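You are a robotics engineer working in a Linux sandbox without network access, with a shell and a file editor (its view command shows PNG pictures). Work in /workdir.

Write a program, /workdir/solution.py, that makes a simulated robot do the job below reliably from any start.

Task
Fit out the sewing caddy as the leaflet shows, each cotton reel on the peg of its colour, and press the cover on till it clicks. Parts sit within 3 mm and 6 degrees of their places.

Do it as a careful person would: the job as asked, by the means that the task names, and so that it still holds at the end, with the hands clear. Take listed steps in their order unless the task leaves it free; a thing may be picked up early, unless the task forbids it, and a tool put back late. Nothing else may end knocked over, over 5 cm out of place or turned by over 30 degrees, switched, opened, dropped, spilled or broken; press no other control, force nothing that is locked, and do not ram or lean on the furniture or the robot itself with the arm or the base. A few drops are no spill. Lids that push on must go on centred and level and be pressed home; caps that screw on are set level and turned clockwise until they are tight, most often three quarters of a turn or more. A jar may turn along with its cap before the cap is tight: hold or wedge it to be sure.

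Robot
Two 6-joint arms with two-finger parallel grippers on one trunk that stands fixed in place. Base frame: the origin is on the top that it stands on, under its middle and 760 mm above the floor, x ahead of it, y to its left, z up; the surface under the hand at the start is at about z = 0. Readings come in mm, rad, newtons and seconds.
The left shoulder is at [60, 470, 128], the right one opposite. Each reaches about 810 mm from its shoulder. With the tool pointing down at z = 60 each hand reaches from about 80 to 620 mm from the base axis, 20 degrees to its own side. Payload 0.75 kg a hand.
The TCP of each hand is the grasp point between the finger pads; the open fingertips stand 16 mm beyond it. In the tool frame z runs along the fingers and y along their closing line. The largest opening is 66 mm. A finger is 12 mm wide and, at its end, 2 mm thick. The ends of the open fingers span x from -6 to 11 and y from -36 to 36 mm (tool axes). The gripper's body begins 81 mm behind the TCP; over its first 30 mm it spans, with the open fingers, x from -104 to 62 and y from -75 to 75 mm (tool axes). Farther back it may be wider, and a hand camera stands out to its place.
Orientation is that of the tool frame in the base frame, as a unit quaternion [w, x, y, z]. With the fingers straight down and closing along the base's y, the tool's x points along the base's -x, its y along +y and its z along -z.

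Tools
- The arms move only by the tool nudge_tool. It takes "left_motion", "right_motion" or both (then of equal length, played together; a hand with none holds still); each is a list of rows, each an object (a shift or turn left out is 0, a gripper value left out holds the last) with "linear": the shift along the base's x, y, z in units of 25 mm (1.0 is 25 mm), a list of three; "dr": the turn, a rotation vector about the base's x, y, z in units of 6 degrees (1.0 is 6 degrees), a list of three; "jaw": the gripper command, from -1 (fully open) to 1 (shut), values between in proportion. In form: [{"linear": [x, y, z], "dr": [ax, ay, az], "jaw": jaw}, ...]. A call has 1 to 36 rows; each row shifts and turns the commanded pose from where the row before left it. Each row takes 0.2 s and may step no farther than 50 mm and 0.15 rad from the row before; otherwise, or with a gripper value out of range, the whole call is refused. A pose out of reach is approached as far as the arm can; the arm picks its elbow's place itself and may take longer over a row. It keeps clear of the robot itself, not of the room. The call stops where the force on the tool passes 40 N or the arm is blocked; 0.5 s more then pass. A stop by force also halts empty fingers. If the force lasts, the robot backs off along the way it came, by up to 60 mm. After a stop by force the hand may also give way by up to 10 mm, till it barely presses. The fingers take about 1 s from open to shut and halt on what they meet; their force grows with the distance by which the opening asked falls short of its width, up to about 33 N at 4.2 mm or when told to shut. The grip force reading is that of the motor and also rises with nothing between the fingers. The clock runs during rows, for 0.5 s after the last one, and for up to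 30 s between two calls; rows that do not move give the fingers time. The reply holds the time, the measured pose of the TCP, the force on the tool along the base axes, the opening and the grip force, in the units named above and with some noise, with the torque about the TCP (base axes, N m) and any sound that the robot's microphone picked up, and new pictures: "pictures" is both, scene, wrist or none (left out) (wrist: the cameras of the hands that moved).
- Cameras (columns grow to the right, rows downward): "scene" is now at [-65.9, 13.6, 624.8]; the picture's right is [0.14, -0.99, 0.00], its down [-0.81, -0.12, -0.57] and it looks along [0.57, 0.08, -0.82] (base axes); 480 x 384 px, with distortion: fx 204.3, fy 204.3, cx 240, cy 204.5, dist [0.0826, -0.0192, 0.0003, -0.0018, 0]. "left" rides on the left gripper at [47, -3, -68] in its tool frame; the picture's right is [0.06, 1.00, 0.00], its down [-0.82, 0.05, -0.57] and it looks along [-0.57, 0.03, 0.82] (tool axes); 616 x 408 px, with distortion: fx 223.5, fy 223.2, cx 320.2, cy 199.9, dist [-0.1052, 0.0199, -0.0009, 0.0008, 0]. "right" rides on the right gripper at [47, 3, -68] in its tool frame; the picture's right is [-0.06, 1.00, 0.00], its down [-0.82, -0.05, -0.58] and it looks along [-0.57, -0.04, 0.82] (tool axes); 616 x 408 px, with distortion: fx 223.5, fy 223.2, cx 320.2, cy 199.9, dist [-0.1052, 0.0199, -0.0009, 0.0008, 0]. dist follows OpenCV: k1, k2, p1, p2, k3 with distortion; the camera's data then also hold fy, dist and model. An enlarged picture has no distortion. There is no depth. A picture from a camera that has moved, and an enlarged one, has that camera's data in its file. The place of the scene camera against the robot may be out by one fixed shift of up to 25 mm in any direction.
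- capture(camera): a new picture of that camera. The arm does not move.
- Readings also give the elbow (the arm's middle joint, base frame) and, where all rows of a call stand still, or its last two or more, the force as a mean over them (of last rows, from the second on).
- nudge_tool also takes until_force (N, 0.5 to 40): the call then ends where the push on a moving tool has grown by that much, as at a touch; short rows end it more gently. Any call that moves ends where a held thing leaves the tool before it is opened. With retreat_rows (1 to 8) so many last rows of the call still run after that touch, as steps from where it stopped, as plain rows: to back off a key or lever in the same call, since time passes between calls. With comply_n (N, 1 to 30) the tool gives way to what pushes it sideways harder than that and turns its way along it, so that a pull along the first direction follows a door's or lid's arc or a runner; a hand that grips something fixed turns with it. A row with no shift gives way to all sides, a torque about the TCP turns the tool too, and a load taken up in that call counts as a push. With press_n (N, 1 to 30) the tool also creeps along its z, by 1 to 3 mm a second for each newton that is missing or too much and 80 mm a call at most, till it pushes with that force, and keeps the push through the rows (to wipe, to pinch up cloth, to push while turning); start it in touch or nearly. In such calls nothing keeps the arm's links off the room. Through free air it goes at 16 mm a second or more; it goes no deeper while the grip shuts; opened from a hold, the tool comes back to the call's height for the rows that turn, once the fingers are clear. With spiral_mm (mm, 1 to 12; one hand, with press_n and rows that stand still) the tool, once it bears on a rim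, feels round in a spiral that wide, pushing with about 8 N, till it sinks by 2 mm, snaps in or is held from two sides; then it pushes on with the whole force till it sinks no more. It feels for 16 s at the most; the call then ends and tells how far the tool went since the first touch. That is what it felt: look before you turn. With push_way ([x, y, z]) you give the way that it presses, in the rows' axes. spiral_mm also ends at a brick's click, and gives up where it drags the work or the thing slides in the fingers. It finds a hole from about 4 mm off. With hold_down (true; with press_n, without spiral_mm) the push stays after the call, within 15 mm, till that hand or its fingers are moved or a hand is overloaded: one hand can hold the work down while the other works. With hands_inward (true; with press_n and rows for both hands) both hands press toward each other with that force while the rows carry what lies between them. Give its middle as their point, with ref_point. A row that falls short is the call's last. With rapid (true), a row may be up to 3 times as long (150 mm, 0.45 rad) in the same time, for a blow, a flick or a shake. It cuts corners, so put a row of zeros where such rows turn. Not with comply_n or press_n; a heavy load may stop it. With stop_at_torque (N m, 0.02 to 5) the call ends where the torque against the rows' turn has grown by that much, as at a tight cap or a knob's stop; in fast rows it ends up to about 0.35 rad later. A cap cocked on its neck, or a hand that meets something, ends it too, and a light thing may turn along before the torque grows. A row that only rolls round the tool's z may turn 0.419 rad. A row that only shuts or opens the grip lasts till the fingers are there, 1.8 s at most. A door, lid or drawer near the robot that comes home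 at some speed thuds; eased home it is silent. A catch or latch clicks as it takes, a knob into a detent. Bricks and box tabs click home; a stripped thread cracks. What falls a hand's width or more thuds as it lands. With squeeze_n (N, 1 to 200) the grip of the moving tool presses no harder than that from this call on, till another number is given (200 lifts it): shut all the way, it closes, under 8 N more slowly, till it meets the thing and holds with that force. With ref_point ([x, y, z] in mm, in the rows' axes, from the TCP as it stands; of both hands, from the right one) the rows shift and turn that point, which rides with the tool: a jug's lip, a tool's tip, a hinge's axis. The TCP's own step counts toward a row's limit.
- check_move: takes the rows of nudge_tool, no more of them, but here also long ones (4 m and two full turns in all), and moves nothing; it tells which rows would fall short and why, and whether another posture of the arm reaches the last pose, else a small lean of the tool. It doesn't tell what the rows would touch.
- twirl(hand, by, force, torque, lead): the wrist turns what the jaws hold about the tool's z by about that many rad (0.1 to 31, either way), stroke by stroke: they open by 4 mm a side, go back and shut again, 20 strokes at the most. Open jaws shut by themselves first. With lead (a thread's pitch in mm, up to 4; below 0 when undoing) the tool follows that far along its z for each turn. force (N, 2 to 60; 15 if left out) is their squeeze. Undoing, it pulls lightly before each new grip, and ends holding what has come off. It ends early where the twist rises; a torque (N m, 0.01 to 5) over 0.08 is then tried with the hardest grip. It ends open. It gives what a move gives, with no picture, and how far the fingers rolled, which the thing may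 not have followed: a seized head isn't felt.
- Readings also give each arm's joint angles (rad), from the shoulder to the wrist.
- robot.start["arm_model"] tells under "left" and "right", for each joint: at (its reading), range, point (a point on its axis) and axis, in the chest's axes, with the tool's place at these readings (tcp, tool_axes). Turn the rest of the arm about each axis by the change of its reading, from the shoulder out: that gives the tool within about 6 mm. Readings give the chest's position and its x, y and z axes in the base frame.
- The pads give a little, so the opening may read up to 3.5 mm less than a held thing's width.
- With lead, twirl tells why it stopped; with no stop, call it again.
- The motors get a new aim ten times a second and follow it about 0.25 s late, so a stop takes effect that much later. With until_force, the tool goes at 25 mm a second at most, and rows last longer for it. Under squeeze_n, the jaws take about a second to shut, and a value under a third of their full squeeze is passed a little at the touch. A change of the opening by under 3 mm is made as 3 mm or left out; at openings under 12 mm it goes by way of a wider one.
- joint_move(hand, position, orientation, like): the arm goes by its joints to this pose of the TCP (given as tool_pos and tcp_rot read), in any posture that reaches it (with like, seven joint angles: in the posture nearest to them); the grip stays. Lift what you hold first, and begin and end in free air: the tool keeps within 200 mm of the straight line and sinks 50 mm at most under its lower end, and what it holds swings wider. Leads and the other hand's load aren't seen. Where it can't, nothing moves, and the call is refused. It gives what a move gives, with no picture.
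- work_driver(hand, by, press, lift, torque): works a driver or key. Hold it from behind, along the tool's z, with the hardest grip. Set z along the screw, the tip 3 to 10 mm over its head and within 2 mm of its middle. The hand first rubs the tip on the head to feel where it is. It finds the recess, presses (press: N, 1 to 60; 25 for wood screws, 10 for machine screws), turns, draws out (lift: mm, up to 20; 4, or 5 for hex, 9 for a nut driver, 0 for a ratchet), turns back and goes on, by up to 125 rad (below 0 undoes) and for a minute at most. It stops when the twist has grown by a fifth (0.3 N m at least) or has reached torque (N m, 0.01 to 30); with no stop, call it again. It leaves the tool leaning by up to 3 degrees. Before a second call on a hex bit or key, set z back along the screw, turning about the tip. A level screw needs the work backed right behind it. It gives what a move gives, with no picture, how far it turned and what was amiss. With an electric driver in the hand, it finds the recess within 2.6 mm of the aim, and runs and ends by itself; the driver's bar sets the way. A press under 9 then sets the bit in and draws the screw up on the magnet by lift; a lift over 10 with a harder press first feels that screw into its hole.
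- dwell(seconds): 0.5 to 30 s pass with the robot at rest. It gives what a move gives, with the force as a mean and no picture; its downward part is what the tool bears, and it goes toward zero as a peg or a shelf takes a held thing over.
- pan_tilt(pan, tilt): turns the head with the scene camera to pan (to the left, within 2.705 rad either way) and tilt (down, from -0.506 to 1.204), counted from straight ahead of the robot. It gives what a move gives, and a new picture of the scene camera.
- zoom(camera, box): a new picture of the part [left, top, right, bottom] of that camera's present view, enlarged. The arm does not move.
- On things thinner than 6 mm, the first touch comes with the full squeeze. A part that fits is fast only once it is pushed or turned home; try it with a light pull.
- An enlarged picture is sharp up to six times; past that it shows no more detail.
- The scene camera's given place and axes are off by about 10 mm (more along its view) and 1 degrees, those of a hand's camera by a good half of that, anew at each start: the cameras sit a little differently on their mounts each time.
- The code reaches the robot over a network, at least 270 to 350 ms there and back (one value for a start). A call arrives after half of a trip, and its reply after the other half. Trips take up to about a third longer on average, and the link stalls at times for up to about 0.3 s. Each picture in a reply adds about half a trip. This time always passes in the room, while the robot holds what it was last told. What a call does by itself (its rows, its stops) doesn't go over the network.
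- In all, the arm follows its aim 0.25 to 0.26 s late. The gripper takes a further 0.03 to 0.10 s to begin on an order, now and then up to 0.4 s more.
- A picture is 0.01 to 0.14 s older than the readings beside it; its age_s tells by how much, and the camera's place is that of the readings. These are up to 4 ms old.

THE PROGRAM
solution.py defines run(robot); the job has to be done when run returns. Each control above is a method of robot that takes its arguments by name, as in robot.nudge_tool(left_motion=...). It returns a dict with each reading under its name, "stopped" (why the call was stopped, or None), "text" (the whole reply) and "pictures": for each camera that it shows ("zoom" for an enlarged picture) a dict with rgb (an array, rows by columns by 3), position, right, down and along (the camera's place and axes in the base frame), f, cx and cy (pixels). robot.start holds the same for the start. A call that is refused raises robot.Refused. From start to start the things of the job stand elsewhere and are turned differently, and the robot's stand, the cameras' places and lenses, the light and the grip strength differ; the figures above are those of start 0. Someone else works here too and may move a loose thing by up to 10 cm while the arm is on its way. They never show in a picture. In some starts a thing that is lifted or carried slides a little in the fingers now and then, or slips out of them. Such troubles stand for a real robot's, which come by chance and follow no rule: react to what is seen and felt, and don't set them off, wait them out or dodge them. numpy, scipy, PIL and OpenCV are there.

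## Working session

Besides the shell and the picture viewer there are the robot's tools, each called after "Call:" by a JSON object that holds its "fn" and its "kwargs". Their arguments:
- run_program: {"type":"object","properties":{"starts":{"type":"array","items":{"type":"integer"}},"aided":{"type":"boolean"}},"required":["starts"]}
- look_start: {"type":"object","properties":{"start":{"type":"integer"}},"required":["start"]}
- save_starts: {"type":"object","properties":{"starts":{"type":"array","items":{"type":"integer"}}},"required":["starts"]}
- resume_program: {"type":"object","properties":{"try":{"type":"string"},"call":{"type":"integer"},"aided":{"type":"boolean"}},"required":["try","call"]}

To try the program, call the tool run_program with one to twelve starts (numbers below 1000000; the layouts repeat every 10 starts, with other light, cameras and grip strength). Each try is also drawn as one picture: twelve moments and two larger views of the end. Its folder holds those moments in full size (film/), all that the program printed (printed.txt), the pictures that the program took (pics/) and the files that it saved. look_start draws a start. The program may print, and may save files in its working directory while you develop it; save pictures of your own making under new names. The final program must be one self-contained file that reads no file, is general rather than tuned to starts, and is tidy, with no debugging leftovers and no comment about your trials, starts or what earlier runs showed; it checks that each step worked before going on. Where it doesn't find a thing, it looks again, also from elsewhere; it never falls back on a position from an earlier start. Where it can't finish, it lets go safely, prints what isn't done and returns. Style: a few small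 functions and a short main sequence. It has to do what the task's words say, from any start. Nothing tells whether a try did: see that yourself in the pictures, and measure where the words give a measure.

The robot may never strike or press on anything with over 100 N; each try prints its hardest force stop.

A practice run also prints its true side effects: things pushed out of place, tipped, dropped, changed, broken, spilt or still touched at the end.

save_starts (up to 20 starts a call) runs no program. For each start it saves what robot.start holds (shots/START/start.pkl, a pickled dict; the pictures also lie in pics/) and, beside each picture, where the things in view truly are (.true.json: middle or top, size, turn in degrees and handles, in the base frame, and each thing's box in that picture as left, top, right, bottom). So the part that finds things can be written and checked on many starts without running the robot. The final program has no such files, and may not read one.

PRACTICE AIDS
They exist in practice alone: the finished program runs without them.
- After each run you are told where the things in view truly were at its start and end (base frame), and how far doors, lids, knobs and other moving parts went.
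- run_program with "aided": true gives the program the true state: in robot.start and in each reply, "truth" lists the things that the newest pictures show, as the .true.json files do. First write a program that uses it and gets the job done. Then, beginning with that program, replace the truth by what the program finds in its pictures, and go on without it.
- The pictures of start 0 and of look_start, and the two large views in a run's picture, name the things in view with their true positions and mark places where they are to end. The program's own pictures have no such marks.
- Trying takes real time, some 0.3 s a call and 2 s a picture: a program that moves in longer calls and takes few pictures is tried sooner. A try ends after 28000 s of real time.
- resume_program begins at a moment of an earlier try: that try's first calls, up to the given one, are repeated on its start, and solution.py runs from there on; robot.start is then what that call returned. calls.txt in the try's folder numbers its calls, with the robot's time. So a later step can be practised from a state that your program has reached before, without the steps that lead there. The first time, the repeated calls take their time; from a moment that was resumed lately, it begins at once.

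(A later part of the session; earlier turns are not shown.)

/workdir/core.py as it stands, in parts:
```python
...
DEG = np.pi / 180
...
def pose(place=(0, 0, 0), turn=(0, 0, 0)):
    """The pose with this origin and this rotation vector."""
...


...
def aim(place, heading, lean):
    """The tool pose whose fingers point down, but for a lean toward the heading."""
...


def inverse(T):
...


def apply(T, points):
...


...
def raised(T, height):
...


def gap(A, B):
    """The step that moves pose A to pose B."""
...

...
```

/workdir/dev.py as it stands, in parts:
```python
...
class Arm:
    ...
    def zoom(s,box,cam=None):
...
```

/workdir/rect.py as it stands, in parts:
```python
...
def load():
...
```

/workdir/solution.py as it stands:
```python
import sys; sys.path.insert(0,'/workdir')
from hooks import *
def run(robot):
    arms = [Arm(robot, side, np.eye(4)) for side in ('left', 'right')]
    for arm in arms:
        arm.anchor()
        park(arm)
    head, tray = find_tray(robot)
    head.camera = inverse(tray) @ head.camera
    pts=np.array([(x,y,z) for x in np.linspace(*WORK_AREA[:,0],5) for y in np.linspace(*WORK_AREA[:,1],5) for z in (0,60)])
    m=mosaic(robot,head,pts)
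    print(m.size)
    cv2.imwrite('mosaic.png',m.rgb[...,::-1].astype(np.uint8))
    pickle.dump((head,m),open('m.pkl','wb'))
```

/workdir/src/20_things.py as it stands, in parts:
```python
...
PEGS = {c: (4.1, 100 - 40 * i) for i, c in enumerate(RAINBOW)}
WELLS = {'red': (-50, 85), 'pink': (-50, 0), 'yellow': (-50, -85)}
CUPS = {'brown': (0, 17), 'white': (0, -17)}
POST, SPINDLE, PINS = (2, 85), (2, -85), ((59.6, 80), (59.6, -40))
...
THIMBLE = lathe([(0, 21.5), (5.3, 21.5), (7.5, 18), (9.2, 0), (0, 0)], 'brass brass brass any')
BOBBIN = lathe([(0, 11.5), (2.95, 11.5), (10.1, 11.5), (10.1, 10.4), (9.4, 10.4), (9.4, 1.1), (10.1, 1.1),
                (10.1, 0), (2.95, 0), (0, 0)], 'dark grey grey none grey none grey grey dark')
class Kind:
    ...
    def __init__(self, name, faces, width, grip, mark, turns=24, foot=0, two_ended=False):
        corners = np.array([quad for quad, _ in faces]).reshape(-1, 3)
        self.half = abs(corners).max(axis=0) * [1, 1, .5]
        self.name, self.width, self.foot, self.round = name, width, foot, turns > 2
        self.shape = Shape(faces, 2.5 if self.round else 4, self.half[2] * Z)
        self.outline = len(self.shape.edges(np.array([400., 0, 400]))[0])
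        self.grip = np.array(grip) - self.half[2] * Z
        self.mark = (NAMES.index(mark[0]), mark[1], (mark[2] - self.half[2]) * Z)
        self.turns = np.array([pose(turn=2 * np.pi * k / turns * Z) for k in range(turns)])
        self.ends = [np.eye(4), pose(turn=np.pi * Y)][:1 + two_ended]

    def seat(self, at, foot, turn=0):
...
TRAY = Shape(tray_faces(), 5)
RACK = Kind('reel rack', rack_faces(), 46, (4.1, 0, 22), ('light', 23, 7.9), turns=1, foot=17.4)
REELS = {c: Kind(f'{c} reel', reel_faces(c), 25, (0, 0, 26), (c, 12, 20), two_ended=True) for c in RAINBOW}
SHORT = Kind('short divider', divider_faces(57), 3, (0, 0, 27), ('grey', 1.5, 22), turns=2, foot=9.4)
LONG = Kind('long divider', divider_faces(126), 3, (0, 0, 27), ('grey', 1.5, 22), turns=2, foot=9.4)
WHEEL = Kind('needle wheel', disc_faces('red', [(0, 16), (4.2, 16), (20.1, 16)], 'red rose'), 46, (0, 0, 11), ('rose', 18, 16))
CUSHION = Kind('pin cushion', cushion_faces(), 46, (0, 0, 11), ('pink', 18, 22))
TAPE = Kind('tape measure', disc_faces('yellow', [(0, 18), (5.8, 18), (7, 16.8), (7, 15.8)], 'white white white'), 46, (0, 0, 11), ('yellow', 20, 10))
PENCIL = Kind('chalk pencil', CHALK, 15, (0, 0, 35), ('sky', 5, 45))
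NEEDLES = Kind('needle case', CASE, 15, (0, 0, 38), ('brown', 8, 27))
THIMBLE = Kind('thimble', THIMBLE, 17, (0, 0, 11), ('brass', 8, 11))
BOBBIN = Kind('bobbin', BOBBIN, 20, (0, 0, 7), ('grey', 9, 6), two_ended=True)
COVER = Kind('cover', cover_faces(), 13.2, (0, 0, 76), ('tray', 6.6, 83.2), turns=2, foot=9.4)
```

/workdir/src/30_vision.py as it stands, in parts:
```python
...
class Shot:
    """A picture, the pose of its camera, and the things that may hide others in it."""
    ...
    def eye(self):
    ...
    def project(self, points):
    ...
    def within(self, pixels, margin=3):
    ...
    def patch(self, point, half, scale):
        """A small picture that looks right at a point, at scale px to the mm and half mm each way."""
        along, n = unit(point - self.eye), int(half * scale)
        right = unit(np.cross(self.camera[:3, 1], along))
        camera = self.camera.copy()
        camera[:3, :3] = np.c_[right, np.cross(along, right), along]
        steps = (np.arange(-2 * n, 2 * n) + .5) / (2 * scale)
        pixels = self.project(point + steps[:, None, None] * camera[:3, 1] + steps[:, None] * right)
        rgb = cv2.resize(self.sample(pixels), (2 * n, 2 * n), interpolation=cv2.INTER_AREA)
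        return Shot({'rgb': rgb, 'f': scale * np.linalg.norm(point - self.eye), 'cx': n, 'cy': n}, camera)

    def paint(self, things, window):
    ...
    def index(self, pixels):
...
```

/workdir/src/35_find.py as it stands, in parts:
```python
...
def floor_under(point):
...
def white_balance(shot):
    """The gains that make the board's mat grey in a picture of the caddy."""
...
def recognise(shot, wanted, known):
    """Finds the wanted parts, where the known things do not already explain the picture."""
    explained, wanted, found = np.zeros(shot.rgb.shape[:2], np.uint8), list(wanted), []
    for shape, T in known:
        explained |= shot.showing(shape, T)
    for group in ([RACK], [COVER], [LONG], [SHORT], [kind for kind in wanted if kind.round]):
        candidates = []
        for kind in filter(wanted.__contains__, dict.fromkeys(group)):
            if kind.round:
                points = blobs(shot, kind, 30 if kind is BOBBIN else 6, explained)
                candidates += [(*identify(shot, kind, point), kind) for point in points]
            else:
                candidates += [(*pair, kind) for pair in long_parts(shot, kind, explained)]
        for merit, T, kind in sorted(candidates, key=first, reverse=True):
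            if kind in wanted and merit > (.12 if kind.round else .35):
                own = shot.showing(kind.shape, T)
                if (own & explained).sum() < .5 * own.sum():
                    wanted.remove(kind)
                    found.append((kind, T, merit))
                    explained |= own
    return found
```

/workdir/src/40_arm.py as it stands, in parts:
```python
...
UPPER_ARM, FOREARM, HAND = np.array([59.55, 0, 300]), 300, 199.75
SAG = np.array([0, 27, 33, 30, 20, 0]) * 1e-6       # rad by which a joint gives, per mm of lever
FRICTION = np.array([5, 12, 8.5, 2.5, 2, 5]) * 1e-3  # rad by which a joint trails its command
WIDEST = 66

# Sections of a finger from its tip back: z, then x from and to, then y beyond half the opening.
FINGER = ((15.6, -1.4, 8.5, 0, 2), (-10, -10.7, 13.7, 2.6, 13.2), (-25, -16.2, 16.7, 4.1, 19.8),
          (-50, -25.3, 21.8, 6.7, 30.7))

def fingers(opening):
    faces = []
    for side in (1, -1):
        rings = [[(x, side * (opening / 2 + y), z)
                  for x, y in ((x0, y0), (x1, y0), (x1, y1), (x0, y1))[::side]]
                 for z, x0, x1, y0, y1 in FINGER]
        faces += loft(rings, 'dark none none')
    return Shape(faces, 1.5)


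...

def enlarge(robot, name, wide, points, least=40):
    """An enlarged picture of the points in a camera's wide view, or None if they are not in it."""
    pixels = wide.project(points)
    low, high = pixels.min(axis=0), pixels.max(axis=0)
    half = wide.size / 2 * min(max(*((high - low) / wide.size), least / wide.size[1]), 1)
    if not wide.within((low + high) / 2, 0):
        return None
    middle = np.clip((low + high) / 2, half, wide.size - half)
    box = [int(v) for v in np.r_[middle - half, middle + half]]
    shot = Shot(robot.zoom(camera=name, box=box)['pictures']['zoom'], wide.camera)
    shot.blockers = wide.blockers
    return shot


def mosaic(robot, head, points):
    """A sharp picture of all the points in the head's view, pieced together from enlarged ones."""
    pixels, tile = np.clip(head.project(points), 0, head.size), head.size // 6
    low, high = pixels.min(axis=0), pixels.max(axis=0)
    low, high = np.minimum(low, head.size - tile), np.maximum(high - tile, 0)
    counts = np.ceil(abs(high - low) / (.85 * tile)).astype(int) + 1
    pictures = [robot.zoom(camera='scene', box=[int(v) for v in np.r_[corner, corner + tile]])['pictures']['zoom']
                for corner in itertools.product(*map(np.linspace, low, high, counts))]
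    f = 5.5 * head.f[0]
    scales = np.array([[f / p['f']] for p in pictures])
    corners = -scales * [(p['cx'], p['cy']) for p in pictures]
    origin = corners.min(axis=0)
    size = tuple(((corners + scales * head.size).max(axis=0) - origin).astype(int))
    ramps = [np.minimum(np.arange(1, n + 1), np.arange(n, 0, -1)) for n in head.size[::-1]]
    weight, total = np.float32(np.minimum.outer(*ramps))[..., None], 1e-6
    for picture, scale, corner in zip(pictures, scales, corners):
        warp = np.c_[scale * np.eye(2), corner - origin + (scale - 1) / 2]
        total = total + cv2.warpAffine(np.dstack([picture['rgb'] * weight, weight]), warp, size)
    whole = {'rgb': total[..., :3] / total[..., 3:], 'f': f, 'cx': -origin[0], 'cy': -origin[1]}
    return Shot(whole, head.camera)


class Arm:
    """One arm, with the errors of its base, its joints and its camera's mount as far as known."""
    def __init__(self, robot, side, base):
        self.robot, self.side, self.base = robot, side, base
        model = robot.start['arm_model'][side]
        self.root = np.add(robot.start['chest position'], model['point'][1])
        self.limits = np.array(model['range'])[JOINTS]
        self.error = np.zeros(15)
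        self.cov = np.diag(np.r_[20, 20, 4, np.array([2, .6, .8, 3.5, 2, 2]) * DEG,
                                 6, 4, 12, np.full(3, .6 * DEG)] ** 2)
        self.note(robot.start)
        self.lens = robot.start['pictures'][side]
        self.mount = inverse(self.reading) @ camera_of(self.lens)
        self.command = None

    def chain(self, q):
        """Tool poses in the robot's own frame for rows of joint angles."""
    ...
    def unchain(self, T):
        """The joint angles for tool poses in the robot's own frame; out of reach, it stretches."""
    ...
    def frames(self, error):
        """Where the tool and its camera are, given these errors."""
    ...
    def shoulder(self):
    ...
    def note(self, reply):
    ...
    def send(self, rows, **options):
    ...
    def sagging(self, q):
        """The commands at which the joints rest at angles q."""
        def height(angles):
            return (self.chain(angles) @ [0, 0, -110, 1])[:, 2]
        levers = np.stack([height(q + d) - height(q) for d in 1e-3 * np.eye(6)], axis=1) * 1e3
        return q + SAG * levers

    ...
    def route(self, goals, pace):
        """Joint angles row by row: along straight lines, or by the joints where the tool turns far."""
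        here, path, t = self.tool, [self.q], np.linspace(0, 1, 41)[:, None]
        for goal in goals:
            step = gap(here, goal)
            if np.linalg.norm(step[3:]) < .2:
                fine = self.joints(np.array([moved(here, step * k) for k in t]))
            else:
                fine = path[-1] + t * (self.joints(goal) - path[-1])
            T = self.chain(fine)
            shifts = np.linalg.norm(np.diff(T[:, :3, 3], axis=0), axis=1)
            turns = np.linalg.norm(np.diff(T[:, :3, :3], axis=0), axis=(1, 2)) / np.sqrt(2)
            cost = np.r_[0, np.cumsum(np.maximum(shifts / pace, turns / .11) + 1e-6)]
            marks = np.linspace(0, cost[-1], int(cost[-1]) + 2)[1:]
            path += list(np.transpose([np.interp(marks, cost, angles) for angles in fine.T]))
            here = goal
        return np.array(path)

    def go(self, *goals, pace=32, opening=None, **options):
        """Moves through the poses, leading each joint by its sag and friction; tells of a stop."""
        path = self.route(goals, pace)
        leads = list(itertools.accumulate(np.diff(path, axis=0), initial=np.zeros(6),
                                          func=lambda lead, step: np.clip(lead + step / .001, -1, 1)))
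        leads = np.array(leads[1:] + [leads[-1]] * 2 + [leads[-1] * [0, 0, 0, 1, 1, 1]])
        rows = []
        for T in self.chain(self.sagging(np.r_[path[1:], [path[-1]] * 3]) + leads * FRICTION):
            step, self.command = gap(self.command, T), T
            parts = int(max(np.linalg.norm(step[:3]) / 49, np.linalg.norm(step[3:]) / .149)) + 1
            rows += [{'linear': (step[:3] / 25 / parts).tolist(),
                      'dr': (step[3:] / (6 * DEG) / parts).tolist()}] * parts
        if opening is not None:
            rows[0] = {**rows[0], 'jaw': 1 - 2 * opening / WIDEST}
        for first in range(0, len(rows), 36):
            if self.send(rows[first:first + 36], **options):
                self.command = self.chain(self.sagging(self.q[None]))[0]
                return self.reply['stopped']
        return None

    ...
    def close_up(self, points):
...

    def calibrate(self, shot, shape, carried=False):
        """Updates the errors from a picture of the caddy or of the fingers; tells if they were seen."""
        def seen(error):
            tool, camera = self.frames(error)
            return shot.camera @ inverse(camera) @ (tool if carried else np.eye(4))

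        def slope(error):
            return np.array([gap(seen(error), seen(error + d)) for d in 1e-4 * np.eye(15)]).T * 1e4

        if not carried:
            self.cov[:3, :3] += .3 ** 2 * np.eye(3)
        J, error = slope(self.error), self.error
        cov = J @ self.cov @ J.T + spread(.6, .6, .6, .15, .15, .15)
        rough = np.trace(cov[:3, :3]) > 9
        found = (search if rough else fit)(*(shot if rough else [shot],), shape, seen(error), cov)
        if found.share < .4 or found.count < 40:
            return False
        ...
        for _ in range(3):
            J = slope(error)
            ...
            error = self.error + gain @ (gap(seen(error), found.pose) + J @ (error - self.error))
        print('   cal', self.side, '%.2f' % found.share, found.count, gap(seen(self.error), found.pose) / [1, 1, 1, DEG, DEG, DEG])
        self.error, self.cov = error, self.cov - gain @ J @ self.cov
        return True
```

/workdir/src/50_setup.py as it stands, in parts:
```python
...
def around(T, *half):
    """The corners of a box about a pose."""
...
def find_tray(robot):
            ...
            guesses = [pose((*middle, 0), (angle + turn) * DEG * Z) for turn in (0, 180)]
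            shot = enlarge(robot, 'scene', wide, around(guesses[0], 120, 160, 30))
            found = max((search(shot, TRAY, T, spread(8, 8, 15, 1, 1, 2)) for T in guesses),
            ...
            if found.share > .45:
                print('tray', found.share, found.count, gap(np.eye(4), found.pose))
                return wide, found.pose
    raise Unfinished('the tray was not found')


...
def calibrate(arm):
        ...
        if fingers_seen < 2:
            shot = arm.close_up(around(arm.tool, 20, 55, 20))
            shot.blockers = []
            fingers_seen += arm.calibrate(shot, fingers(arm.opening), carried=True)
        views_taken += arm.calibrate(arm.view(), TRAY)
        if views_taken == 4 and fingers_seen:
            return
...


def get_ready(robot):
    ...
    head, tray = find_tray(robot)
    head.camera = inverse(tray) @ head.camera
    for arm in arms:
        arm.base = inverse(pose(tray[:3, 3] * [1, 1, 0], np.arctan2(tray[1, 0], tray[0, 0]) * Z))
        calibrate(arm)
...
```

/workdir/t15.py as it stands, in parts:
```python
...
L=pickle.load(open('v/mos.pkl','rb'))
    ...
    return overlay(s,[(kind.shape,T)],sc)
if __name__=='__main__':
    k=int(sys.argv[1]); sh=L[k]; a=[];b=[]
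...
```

```bash
cd /workdir && python - <<'EOF'
s=open('src/40_arm.py').read()
s=s.replace("np.array([0, 27, 33, 30, 20, 0]) * 1e-6      ","np.array([0, 39, 34, 100, 75, 0]) * 1e-6     ").replace("np.array([5, 12, 8.5, 2.5, 2, 5]) * 1e-3 ","np.array([4.5, 10.3, 8, .6, .5, 3]) * 1e-3")
a=s.index("def enlarge"); b=s.index("def mosaic")
s=s[:a]+'''def box_round(wide, points, least=60):
    """The box of a wide view that holds the points, as far as they are in view."""
    pixels = np.clip(wide.project(points), 0, wide.size)
    low, high = pixels.min(axis=0), pixels.max(axis=0)
    half = wide.size / 2 * min(max(*((high - low) / wide.size), least / wide.size[1]), 1)
    middle = np.clip((low + high) / 2, half, wide.size - half)
    return [int(v) for v in np.r_[middle - half, middle + half]]


def enlarge(robot, head, points):
    picture = robot.zoom(camera='scene', box=box_round(head, points))['pictures']['zoom']
    return Shot(picture, head.camera, head.gains)


'''+s[b:]
s=s.replace("f = 5.5 * head.f[0]","f = min(5.5 * head.f[0], 1200)").replace("return Shot(whole, head.camera)","return Shot(whole, head.camera, head.gains)")
s=s.replace("        self.command = None\n","        self.command, self.bias, self.gains = None, np.zeros(6), np.ones(3)\n")
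s=s.replace("        return q + SAG * levers","        return q + SAG * levers + self.bias")
s=s.replace('''                fine = path[-1] + t * (self.joints(goal) - path[-1])
''','''                T = self.chain(path[-1] + t * (self.joints(goal) - path[-1]))
                T[:, 2, 3] = np.maximum(T[:, 2, 3], np.linspace(T[0, 2, 3], T[-1, 2, 3], len(T)))
                fine = self.unchain(T)
''')
a=s.index("    def go(self"); b=s.index("    def calibrate(self")
s=s[:a]+'''    def follow(self, path, opening=None, free=True, **options):
        """Follows rows of joint angles, leading each joint by its sag and friction; tells of a stop."""
        leads = list(itertools.accumulate(np.diff(path, axis=0), initial=np.zeros(6),
                                          func=lambda lead, step: np.clip(lead + step / .001, -1, 1)))
        leads = np.array(leads[1:] + [leads[-1]] * 2 + [leads[-1] * [0, 0, 0, 1, 1, 1]])
        rows = []
        for T in self.chain(self.sagging(np.r_[path[1:], [path[-1]] * 3]) + leads * FRICTION):
            step, self.command = gap(self.command, T), T
            parts = int(max(np.linalg.norm(step[:3]) / 49, np.linalg.norm(step[3:]) / .149)) + 1
            rows += [{'linear': (step[:3] / 25 / parts).tolist(),
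                      'dr': (step[3:] / (6 * DEG) / parts).tolist()}] * parts
        if opening is not None:
            rows[0] = {**rows[0], 'jaw': jaw(opening)}
        for start in range(0, len(rows), 36):
            if self.send(rows[start:start + 36], **options):
                self.command = self.chain(self.sagging(self.q[None]))[0]
                return self.reply['stopped']
        if free:
            self.bias = np.clip(self.bias + (path[-1] - self.q) * LEARNING, -.03, .03)
        return None

    def go(self, *goals, pace=32, **options):
        return self.follow(self.route(goals, pace), **options)

    def ease(self, point, target, **options):
        """Brings a point of the tool a short way to a target by the wrist, which has little friction.

        The shoulder helps where the height has to change.
        """
        def state(angles):
            T = self.frames(self.error + np.r_[0, 0, 0, angles - self.q, np.zeros(6)])[0]
            return np.r_[apply(T, point), 100 * gap(tool, T)[5]]

        tool, q = self.tool, self.q.copy()
        sinks = abs(target[2] - apply(tool, point)[2]) > 1.5
        joints, rows = [1, 3, 4, 5][1 - sinks:], [2, 0, 1, 3][1 - sinks:]
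        for _ in range(2):
            J = np.array([state(q + d) - state(q) for d in 1e-4 * np.eye(6)[joints]]).T[rows] * 1e4
            q[joints] += np.linalg.solve(J.T @ J + 100 * np.eye(len(rows)), J.T @ (np.r_[target, 0] - state(q))[rows])
        return self.follow(np.linspace(self.q, q, 2 + sinks), **options)

    def settle(self, goal, point):
        """Brings a point of the tool right over its place in the goal."""
        for attempt in range(6):
            miss = apply(goal, point) - apply(self.tool, point)
            if attempt < 2 and np.linalg.norm(miss) > 3:
                self.go(goal, pace=8)
            elif np.linalg.norm(miss[:2]) > .3 or abs(miss[2]) > 1.5:
                self.ease(point, apply(goal, point))
            else:
                break

    def grip(self, opening, **options):
        self.send([{'jaw': jaw(opening)}], **options)

    def view(self, picture, things=()):
        """A picture of the hand's camera, in which the fingers and these things may hide others."""
        tool, camera = self.frames(self.error)
        shot = Shot(picture, camera, self.gains)
        shot.blockers = [(fingers(self.opening), tool), *things]
        return shot

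    def look(self, things=(), points=None):
        """Takes a picture, wide or enlarged on some points."""
        if points is None:
            self.note(self.robot.capture(camera=self.side))
        else:
            self.note(self.robot.zoom(camera=self.side, box=box_round(self.view(self.lens), points, 80)))
        return self.view(self.reply['pictures'][self.side if points is None else 'zoom'], things)

'''+s[b:]
s=s.replace("WIDEST = 66\n","LEARNING = np.array([0, .3, .3, 1, 1, 0])           # share of a joint's miss that is made up for\nWIDEST = 66\n")
s=s.replace("def fingers(opening):",'''def jaw(opening):
    return max(1 - 2 * float(opening) / WIDEST, -1)


def fingers(opening):''')
s=s.replace("        print('   cal', self.side, '%.2f' % found.share, found.count, gap(seen(self.error), found.pose) / [1, 1, 1, DEG, DEG, DEG])\n","")
open('src/40_arm.py','w').write(s)

s=open('src/50_setup.py').read()
s=s.replace("enlarge(robot, 'scene', wide,","enlarge(robot, wide,").replace("                print('tray', found.share, found.count, gap(np.eye(4), found.pose))\n","")
s=s.replace("shot = arm.close_up(around(arm.tool, 20, 55, 20))","shot = arm.look(points=around(arm.tool, 20, 55, 20))")
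s=s.replace("""        views_taken += arm.calibrate(arm.view(), TRAY)
""","""        shot = arm.look()
        if arm.calibrate(shot, TRAY):
            arm.gains, views_taken = white_balance(shot), views_taken + 1
""")
s=s.replace("    head.camera = inverse(tray) @ head.camera\n","    head.camera = inverse(tray) @ head.camera\n    head.gains = white_balance(head)\n")
open('src/50_setup.py','w').write(s)

s=open('src/30_vision.py').read()
s=s.replace("""        return Shot({'rgb': rgb, 'f': scale * np.linalg.norm(point - self.eye), 'cx': n, 'cy': n}, camera)
""","""        patch = Shot({'rgb': rgb, 'f': scale * np.linalg.norm(point - self.eye), 'cx': n, 'cy': n}, camera)
        patch.blockers = self.blockers
        return patch
""")
open('src/30_vision.py','w').write(s)

s=open('src/20_things.py').read()
s=s.replace("        self.outline = len","        self.heading = np.pi / 2 * (turns == 2)\n        self.outline = len")
s+='''# A step of the leaflet: the part, where it belongs, and how far it goes into or onto its holder.
Step = namedtuple('Step', 'kind seat depth')
RACK_SEAT = RACK.seat((59.6, 0), 12.3)
LEAFLET = [
    Step(RACK, RACK_SEAT, 8.8),
    *(Step(REELS[c], REELS[c].seat((59.6 + x, y), 20.2), 27.6) for c, (x, y) in PEGS.items()),
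    *(Step(SHORT, SHORT.seat((-30, y), 12.3, np.pi / 2), 21.7) for y in (42.5, -42.5)),
    Step(LONG, LONG.seat((30.3, 0), 12.3), 21.7),
    *(Step(kind, kind.seat(WELLS[c], 19), 4.7) for kind, c in zip((WHEEL, CUSHION, TAPE), WELLS)),
    *(Step(kind, kind.seat(CUPS[c], 15), 13.8) for kind, c in ((PENCIL, 'white'), (NEEDLES, 'brown'))),
    Step(THIMBLE, THIMBLE.seat(POST, 18.9), 14.1),
    *(Step(BOBBIN, BOBBIN.seat(SPINDLE, foot), 59 - foot) for foot in (18.9, 30.4, 41.9)),
    Step(COVER, COVER.seat((0, 0), 18.8), 15.2)]


'''
s=s.replace("\n\n\n# A step of","\n\n# A step of")
open('src/20_things.py','w').write(s)
EOF
cat > src/55_plan.py <<'EOF'
# ---------------------------------------------------------------- planning grasps

Plan = namedtuple('Plan', 'cost arm grasp start seat')
PINCH = np.array([3.5, 0, 13])   # the point of the tool that grips
CLEAR = 85                       # what is carried passes at this height
GRID = np.mgrid[-460:480, -620:640].transpose(1, 2, 0)
MARGINS = ((8, .3), (5, 1), (3, 3), (1, np.inf))  # mm round the hand, and the cost of lacking them
# Boxes of the hand behind its fingers: x from and to, half the width in y, z from and to.
HAND_BOXES = ((-34, 14, 80, -110, -76), (34, 66, 16, -113, -81), (-109, -54, 28, -150, -104),
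              (-39, 39, 39, -230, -101), (-34, 24, 45, -80, -52))


def hand_points(opening):
    """Points on the surface of the hand."""
    z = np.r_[15.6:-10:-2.5, -10:-52:-5]
    x0, x1, y0, y1 = (np.interp(-z, *np.array(FINGER)[:, [0, k]].T * [[-1], [1]]) for k in range(1, 5))
    points = [np.c_[x0 + t * (x1 - x0), side * (opening / 2 + y), z]
              for t in np.linspace(0, 1, 5) for side in (1, -1) for y in (y0, y1)]
    for x0, x1, y, z0, z1 in HAND_BOXES:
        box = np.stack(np.meshgrid(*(np.linspace(a, b, (b - a) // 11 + 2)
                                     for a, b in ((x0, x1), (-y, y), (z0, z1)))), axis=-1)
        points.append(box[(box == box.min(axis=(0, 1, 2))).any(axis=-1) | (box == box.max(axis=(0, 1, 2))).any(axis=-1)])
    return np.concatenate(points)


def ground(arms, shot, explained):
    """Heights of the board, the leaflet's stand, the robot, and whatever hides the desk behind."""
    x, y = GRID[..., 0], GRID[..., 1]
    heights = np.maximum(floor_under(GRID), 2.04 * (x - 254) * (y > -275) * (y < 150))
    bodies = [((215, 245), 11, 24), ((215, 305), 11, 24), (arms[0].base[:2, 3], 60, 700)]
    for arm in arms:
        bodies += [(arm.shoulder[:2], 110, 25), (arm.shoulder[:2], 75, 200)]
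    for middle, radius, top in bodies:
        heights = np.maximum(heights, top * (np.linalg.norm(GRID - middle, axis=-1) < radius))
    behind = (x > 255) & (y >= 150)
    tint = shot.rgb / (shot.rgb.sum(axis=2, keepdims=True) + 1)
    cells = np.c_[GRID[behind], 0 * x[behind]]
    pixels = shot.project(cells)
    desk = np.median(tint[shot.index(pixels[shot.within(pixels) & (cells[:, 0] < 300)])], axis=0)
    bare = cv2.medianBlur(np.uint8(np.linalg.norm(tint - desk, axis=2) < .07) | explained, 9)
    hidden = True
    for z in range(0, 240, 8):
        pixels = shot.project(cells + z * Z)
        hidden &= ~shot.within(pixels) | (bare[shot.index(pixels)] == 0)
        heights[behind] += hidden * np.where(shot.within(pixels), 4, 12)
    return heights


def relief(heights, things):
    """The height map with these things on it, widened by each of the margins."""
    tops = np.zeros(heights.shape, np.float32)
    quads = np.concatenate([apply(T, shape.quads) for shape, T in things])
    for quad in quads[np.argsort(quads[..., 2].max(axis=1))]:
        cv2.fillConvexPoly(tops, np.int32(8 * (quad[:, :2] - GRID[0, 0])[:, ::-1]), quad[:, 2].max(), shift=3)
    return [cv2.dilate(np.float32(np.maximum(tops, heights)) + r / 4,
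                       cv2.getStructuringElement(cv2.MORPH_ELLIPSE, (2 * r + 1,) * 2)) for r, _ in MARGINS]


def backed_off(tool):
    """Tool poses drawn back along the fingers till these pass over everything."""
    out = tool.copy()
    out[..., :3, 3] += tool[..., :3, 2] * (CLEAR + 12 - tool[..., 2:3, 3]) / np.minimum(tool[..., 2:3, 2], -.3)
    return out


def strain(arm, tools, opening, maps, lift):
    """The cost of working in each tool pose, from the reach, the joints and the room for the hand."""
    cost = np.where(abs(tools[:, 2, 1]) < .3, 10 * tools[:, 2, 1] ** 2, np.inf)
    for T in (tools, raised(tools, lift), backed_off(tools)):
        q = arm.joints(T)
        reach = np.linalg.norm(T[:, :3, 3] - HAND * T[:, :3, 2] - arm.shoulder, axis=1)
        able = ((q > arm.limits[:, 0] + .15) & (q < arm.limits[:, 1] - .15)).all(axis=1)
        able &= (reach < 597) & (q[:, 4] > .3) & (abs(q[:, 3]) < 2) & (T[:, 2, 2] < -.45)
        cost += np.where(able, (np.maximum(reach - 540, 0) / 70) ** 2 + q ** 2 @ [0, 0, 0, .05, 0, .02], np.inf)
    able = np.isfinite(cost)
    points = hand_points(opening) @ tools[able, :3, :3].transpose(0, 2, 1) + tools[able, None, :3, 3]
    cells = np.clip(np.round(points[..., :2] - GRID[0, 0]), 0, np.array(GRID.shape[:2]) - 1).astype(int)
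    for heights, (_, penalty) in zip(maps, MARGINS):
        cost[able] += np.where((heights[cells[..., 0], cells[..., 1]] > points[..., 2]).any(axis=1), penalty, 0)
    return cost


def level(kind, T):
    """The same pose of a round part, spun so that its y axis is level."""
    return T @ pose(turn=np.arctan2(T[2, 1], T[2, 0]) * Z) if kind.round and T[2, 2] < .999 else T


def plan(arms, kind, start, seat, maps):
    """The best way for an arm to take a part from one pose to another in a single grasp."""
    starts = np.array([level(kind, start @ end) @ turn for end in kind.ends for turn in kind.turns])
    seats, plans = seat @ kind.turns, []
    for lean, shallow in itertools.product(range(-45, 56, 5), (0, 2.5)):
        grasp = aim(kind.grip, kind.heading, lean * DEG) @ pose(-PINCH - shallow * Z)
        for arm in arms:
            pick, put = (strain(arm, T @ grasp, min(kind.width + room, WIDEST), maps, CLEAR + kind.half[2] - T[0, 2, 3])
                         for T, room in ((starts, 12), (seats, 5)))
            cost = pick.min() + put.min() + ((lean - 15) / 35) ** 2 + shallow
            plans.append(Plan(cost, arm, grasp, starts[pick.argmin()], seats[put.argmin()]))
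    return min(plans, key=first)


EOF
sed -i 's/    return found$/    return found, explained/' src/35_find.py; ./build.sh
cat > t21.py <<'EOF'
from t15 import *
import warnings; warnings.simplefilter('ignore')
class R: pass
def arms_for(k):
    r=R(); r.start=pickle.load(open(f'shots/{k}/start.pkl','rb')); x,y={1:(262,15),3:(262,15),2:(262,65)}.get(k,(312,15))
    return [Arm(r,s,pose((-x,-y,0))) for s in ('left','right')]
def scene(k):
    try: return pickle.load(open(f'v/scene{k}.pkl','rb'))
    except FileNotFoundError: pass
    sh=L[k]; sh.gains=np.ones(3); sh.rgb*=np.float32(white_balance(sh)); F,ex=recognise(sh,[s.kind for s in LEAFLET],[(TRAY,np.eye(4))])
    out=[(kind.name,T) for kind,T,m in F],ground(arms_for(k),sh,ex); pickle.dump(out,open(f'v/scene{k}.pkl','wb')); return out
BY={s.kind.name:s.kind for s in LEAFLET}
def describe(p):
    def hl(T): return '%4.0f/%3.0f'%(np.degrees(np.arctan2(-T[0,1],T[1,1])),np.degrees(np.arcsin(-T[2,0])))
    return '%s%.1f %s>%s'%(p.arm.side[0],p.cost,hl(p.start@p.grasp),hl(p.seat@p.grasp))
if __name__=='__main__':
  for k in map(int,sys.argv[1:]):
    F,H=scene(k); arms=arms_for(k); loose=[(BY[n],T) for n,T in F]; seated=[(TRAY,np.eye(4))]; s=''; t0=time.time()
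    cv2.imwrite(f'v/h{k}.png',cv2.applyColorMap(np.uint8(np.clip(relief(H,seated+[(a.shape,T) for a,T in loose])[-1]*2,0,255))[::-1,::-1],cv2.COLORMAP_JET))
    for st in LEAFLET:
        i=[a for a,_ in loose].index(st.kind); _,T=loose.pop(i)
        p=plan(arms,st.kind,T,st.seat,relief(H,seated+[(a.shape,T) for a,T in loose])); seated.append((st.kind.shape,st.seat)); s+=' |'+st.kind.name[:4]+' '+describe(p).replace(' ','')
    print(k,'%.0fs'%(time.time()-t0),s)
EOF
export OMP_NUM_THREADS=1 OPENBLAS_NUM_THREADS=1; python t21.py 0 1 2 3 4 & python t21.py 5 6 7 8 9; wait; python mont.py v/a.png 2 .7 v/h3.png v/h7.png
```

```text
0 9s  |reel l0.7-0/30>-0/30 |red  l0.0-30/16>-45/15 |oran l0.0-30/15>-60/15 |yell l0.0-45/15>-60/15 |gree l0.993/-49>-90/40 |blue l0.1-75/24>-75/25 |purp l0.6-15/35>-90/35 |shor linf-90/-45>180/-45 |shor l2.4-90/25>-0/25 |long l5.8-90/30>-90/30 |need l0.0-15/10>-45/10 |pin  l0.1-30/15>-135/15 |tape l0.3-60/15>-60/15 |chal l0.0-30/15>-60/15 |need l0.0-30/15>-60/15 |thim l0.5-45/0>-60/0 |bobb l0.4-60/21>-30/20 |bobb l0.1-45/21>-60/20 |bobb l0.1-45/20>-60/20 |cove r0.1-0/20>90/20
1 8s  |reel l0.4-0/20>-0/20 |red  l0.0-45/15>-60/15 |oran l0.0-30/15>-60/15 |yell l0.0-45/15>-60/15 |gree l0.0-15/15>-60/15 |blue l0.0-15/20>-75/20 |purp l0.2-30/25>-75/25 |shor l2.2-90/10>-0/10 |shor r2.590/15>-0/15 |long l2.1-90/20>-90/20 |need l0.0-45/10>-45/10 |pin  l0.1-45/15>-135/15 |tape l0.2-60/20>-135/20 |chal l0.0-30/15>-60/15 |need l1.8-92/-41>-150/50 |thim l0.5-60/-0>-60/0 |bobb l0.1-75/21>-30/20 |bobb l0.0-60/20>-75/20 |bobb l0.0-45/20>-75/20 |cove r0.10/15>90/15
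2 8s  |reel l0.2-0/15>-0/15 |red  l0.0-30/16>-45/15 |oran l0.0-30/16>-60/15 |yell l0.0-45/15>-60/15 |gree l1.294/-45>30/45 |blue l0.0-15/15>-60/15 |purp l0.0-30/21>-75/20 |shor linf-90/-45>-0/-45 |shor l0.8-90/5>-0/5 |long l1.5-90/20>-90/20 |need l0.0-90/10>-45/10 |pin  l0.1-30/10>-135/10 |tape l0.1-60/15>-135/15 |chal l0.0-15/15>-60/15 |need l0.0-15/20>-60/20 |thim l0.5-45/0>-60/0 |bobb l0.430/1>-30/0 |bobb l1.0159/-12>-60/35 |bobb l0.0-45/15>-60/15 |cove r0.2-0/20>90/20
3 8s  |reel l0.4-0/25>-0/25 |red  l0.0-45/15>-60/15 |oran l2.8-173/-38>45/50 |yell l0.0-45/15>-60/15 |gree l0.0-30/15>-60/15 |blue l0.4105/20>-75/20 |purp l0.2-30/26>-75/25 |shor l2.3-90/10>-0/10 |shor r2.590/15>-0/15 |long l2.1-90/20>-90/20 |need l0.0-90/10>-45/10 |pin  l0.1-45/15>-135/15 |tape l0.2-60/20>-135/20 |chal l0.0-30/15>-60/15 |need l0.0-15/15>-60/15 |thim l0.5-60/0>-60/0 |bobb l0.1-60/20>-30/20 |bobb l0.8-93/4>-75/20 |bobb l0.0-5/22>-75/20 |cove r0.1-0/15>90/15
4 9s  |reel l0.70/30>-0/30 |red  l0.0-30/15>-45/15 |oran l0.0-30/15>-60/15 |yell l0.0-45/15>-60/15 |gree l1.594/-45>-90/45 |blue l0.1-75/25>-75/25 |purp l0.6-15/35>-90/35 |shor linf90/-45>180/-45 |shor l8.2-91/25>-0/25 |long l5.9-90/30>-90/30 |need l0.125/7>-45/10 |pin  l0.1-30/15>-135/15 |tape l0.4-60/15>-60/15 |chal l0.0-30/15>-60/15 |need l0.0-15/15>-60/15 |thim l0.5-45/0>-60/0 |bobb l0.7-90/20>-30/20 |bobb l0.1-45/20>-60/20 |bobb l0.1-45/20>-60/20 |cove r0.1-0/20>90/20
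5 8s  |reel l0.7-0/30>-0/30 |red  l0.0-30/15>-45/15 |oran l0.0-30/15>-60/15 |yell l0.10/20>-75/20 |gree l0.0-30/15>-60/15 |blue l0.1-15/25>-75/25 |purp l0.6-15/35>-90/35 |shor l5.5-90/25>-0/25 |shor r8.490/30>-0/30 |long l5.8-90/30>-90/30 |need l0.0-15/10>-45/10 |pin  l0.1-45/15>-135/15 |tape l0.3-60/15>-60/15 |chal l0.0-30/15>-60/15 |need linf-92/47>45/-45 |thim l0.5-45/-0>-60/0 |bobb l0.4-12/18>-30/20 |bobb l0.4-135/20>-60/20 |bobb l0.1-45/20>-60/20 |cove r0.10/20>90/20
6 8s  |reel l0.70/30>-0/30 |red  l0.0-30/15>-45/15 |oran l0.0-30/15>-60/15 |yell l0.0-45/15>-60/15 |gree l1.490/-45>-90/45 |blue l0.330/25>-75/25 |purp l0.6-45/35>-90/35 |shor linf-90/-45>180/-45 |shor linf90/-45>180/-45 |long l5.8-90/30>-90/30 |need l0.0-15/10>-45/10 |pin  l0.1-30/15>-135/15 |tape l0.3-60/15>-60/15 |chal l0.0-45/15>-60/15 |need l0.0-15/15>-60/15 |thim l0.5-45/0>-60/0 |bobb l0.2-90/20>-30/20 |bobb l0.1-44/23>-60/20 |bobb l1.3-172/-46>-45/45 |cove r0.1-0/20>90/20
7 9s  |reel l0.70/30>-0/30 |red  l0.0-30/16>-45/15 |oran l0.0-30/15>-60/15 |yell l0.0-45/16>-60/15 |gree l7.4-180/-33>15/55 |blue l0.1-15/25>-75/25 |purp l0.6-45/35>-90/35 |shor l8.1-90/25>-0/25 |shor linf-90/-45>180/-45 |long l5.8-90/30>-90/30 |need l0.0-75/10>-45/10 |pin  l0.1-30/15>-135/15 |tape l0.3-60/15>-60/15 |chal l0.0-30/15>-60/15 |need l0.0-15/15>-60/15 |thim l0.5-45/-0>-60/0 |bobb l0.2-45/20>-30/20 |bobb l0.1-45/20>-60/20 |bobb l0.282/-33>-60/20 |cove r0.1-0/20>90/20
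8 8s  |reel l0.70/30>-0/30 |red  l0.0-30/15>-45/15 |oran l0.1-30/25>-75/25 |yell l0.0-45/15>-60/15 |gree l0.0-30/15>-60/15 |blue l0.1-90/25>-75/25 |purp l0.6-15/35>-90/35 |shor linf-90/-45>180/-45 |shor linf-92/-45>180/-45 |long l5.9-90/30>-90/30 |need l0.0-30/10>-45/10 |pin  l0.1-30/15>-135/15 |tape l0.3-60/15>-60/15 |chal l0.0-30/15>-60/15 |need l0.0-15/15>-60/15 |thim l0.6-0/-0>-60/0 |bobb l0.2-15/21>-30/20 |bobb l0.1-45/20>-60/20 |bobb l0.1-45/20>-60/20 |cove r0.10/20>90/20
9 9s  |reel l0.70/30>-0/30 |red  l0.0-30/15>-45/15 |oran l0.0-60/15>-60/15 |yell l0.0-45/15>-60/15 |gree l0.0-15/15>-60/15 |blue l0.1-15/25>-75/25 |purp l0.6-15/35>-90/35 |shor linf-90/-45>180/-45 |shor l8.1-90/25>-0/25 |long l5.8-90/30>-90/30 |need l0.289/-14>-45/10 |pin  l0.1-30/15>-135/15 |tape l0.6-169/1>-60/15 |chal l0.0-15/15>-60/15 |need l0.0-15/15>-60/15 |thim l0.5-45/0>-60/0 |bobb l0.7162/-17>-30/20 |bobb l0.1-45/20>-60/20 |bobb l0.8-90/52>-60/20 |cove r0.1-0/20>90/20
```

```bash
cd /workdir; ls; ls src; wc -l src/*; cat build.sh
```

```text
__pycache__
ba.py
ba1.py
ba2.py
ba3.py
ba4.py
build.sh
core.py
dev.py
hooks.py
kin.py
mont.py
old.py
old2.py
pics
rect.py
runs
shots
solution.py
src
start0
t1.py
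t10.py
t11.py
t12.py
t13.py
t14.py
t15.py
t16.py
t17.py
t18.py
t19.py
t2.py
t20.py
t21.py
t3.py
t4.py
t5.py
t6.py
t7.py
t8.py
t9.py
tools.py
v
vis.py
00_head.py
10_shape.py
20_things.py
30_vision.py
35_find.py
40_arm.py
50_setup.py
55_plan.py
   74 src/00_head.py
   95 src/10_shape.py
  126 src/20_things.py
  195 src/30_vision.py
  171 src/35_find.py
  266 src/40_arm.py
   78 src/50_setup.py
  101 src/55_plan.py
 1106 total
#!/bin/bash
# builds core.py (everything but dev hooks) and solution.py
cd /workdir; cat src/[0-9]*.py > core.py
```

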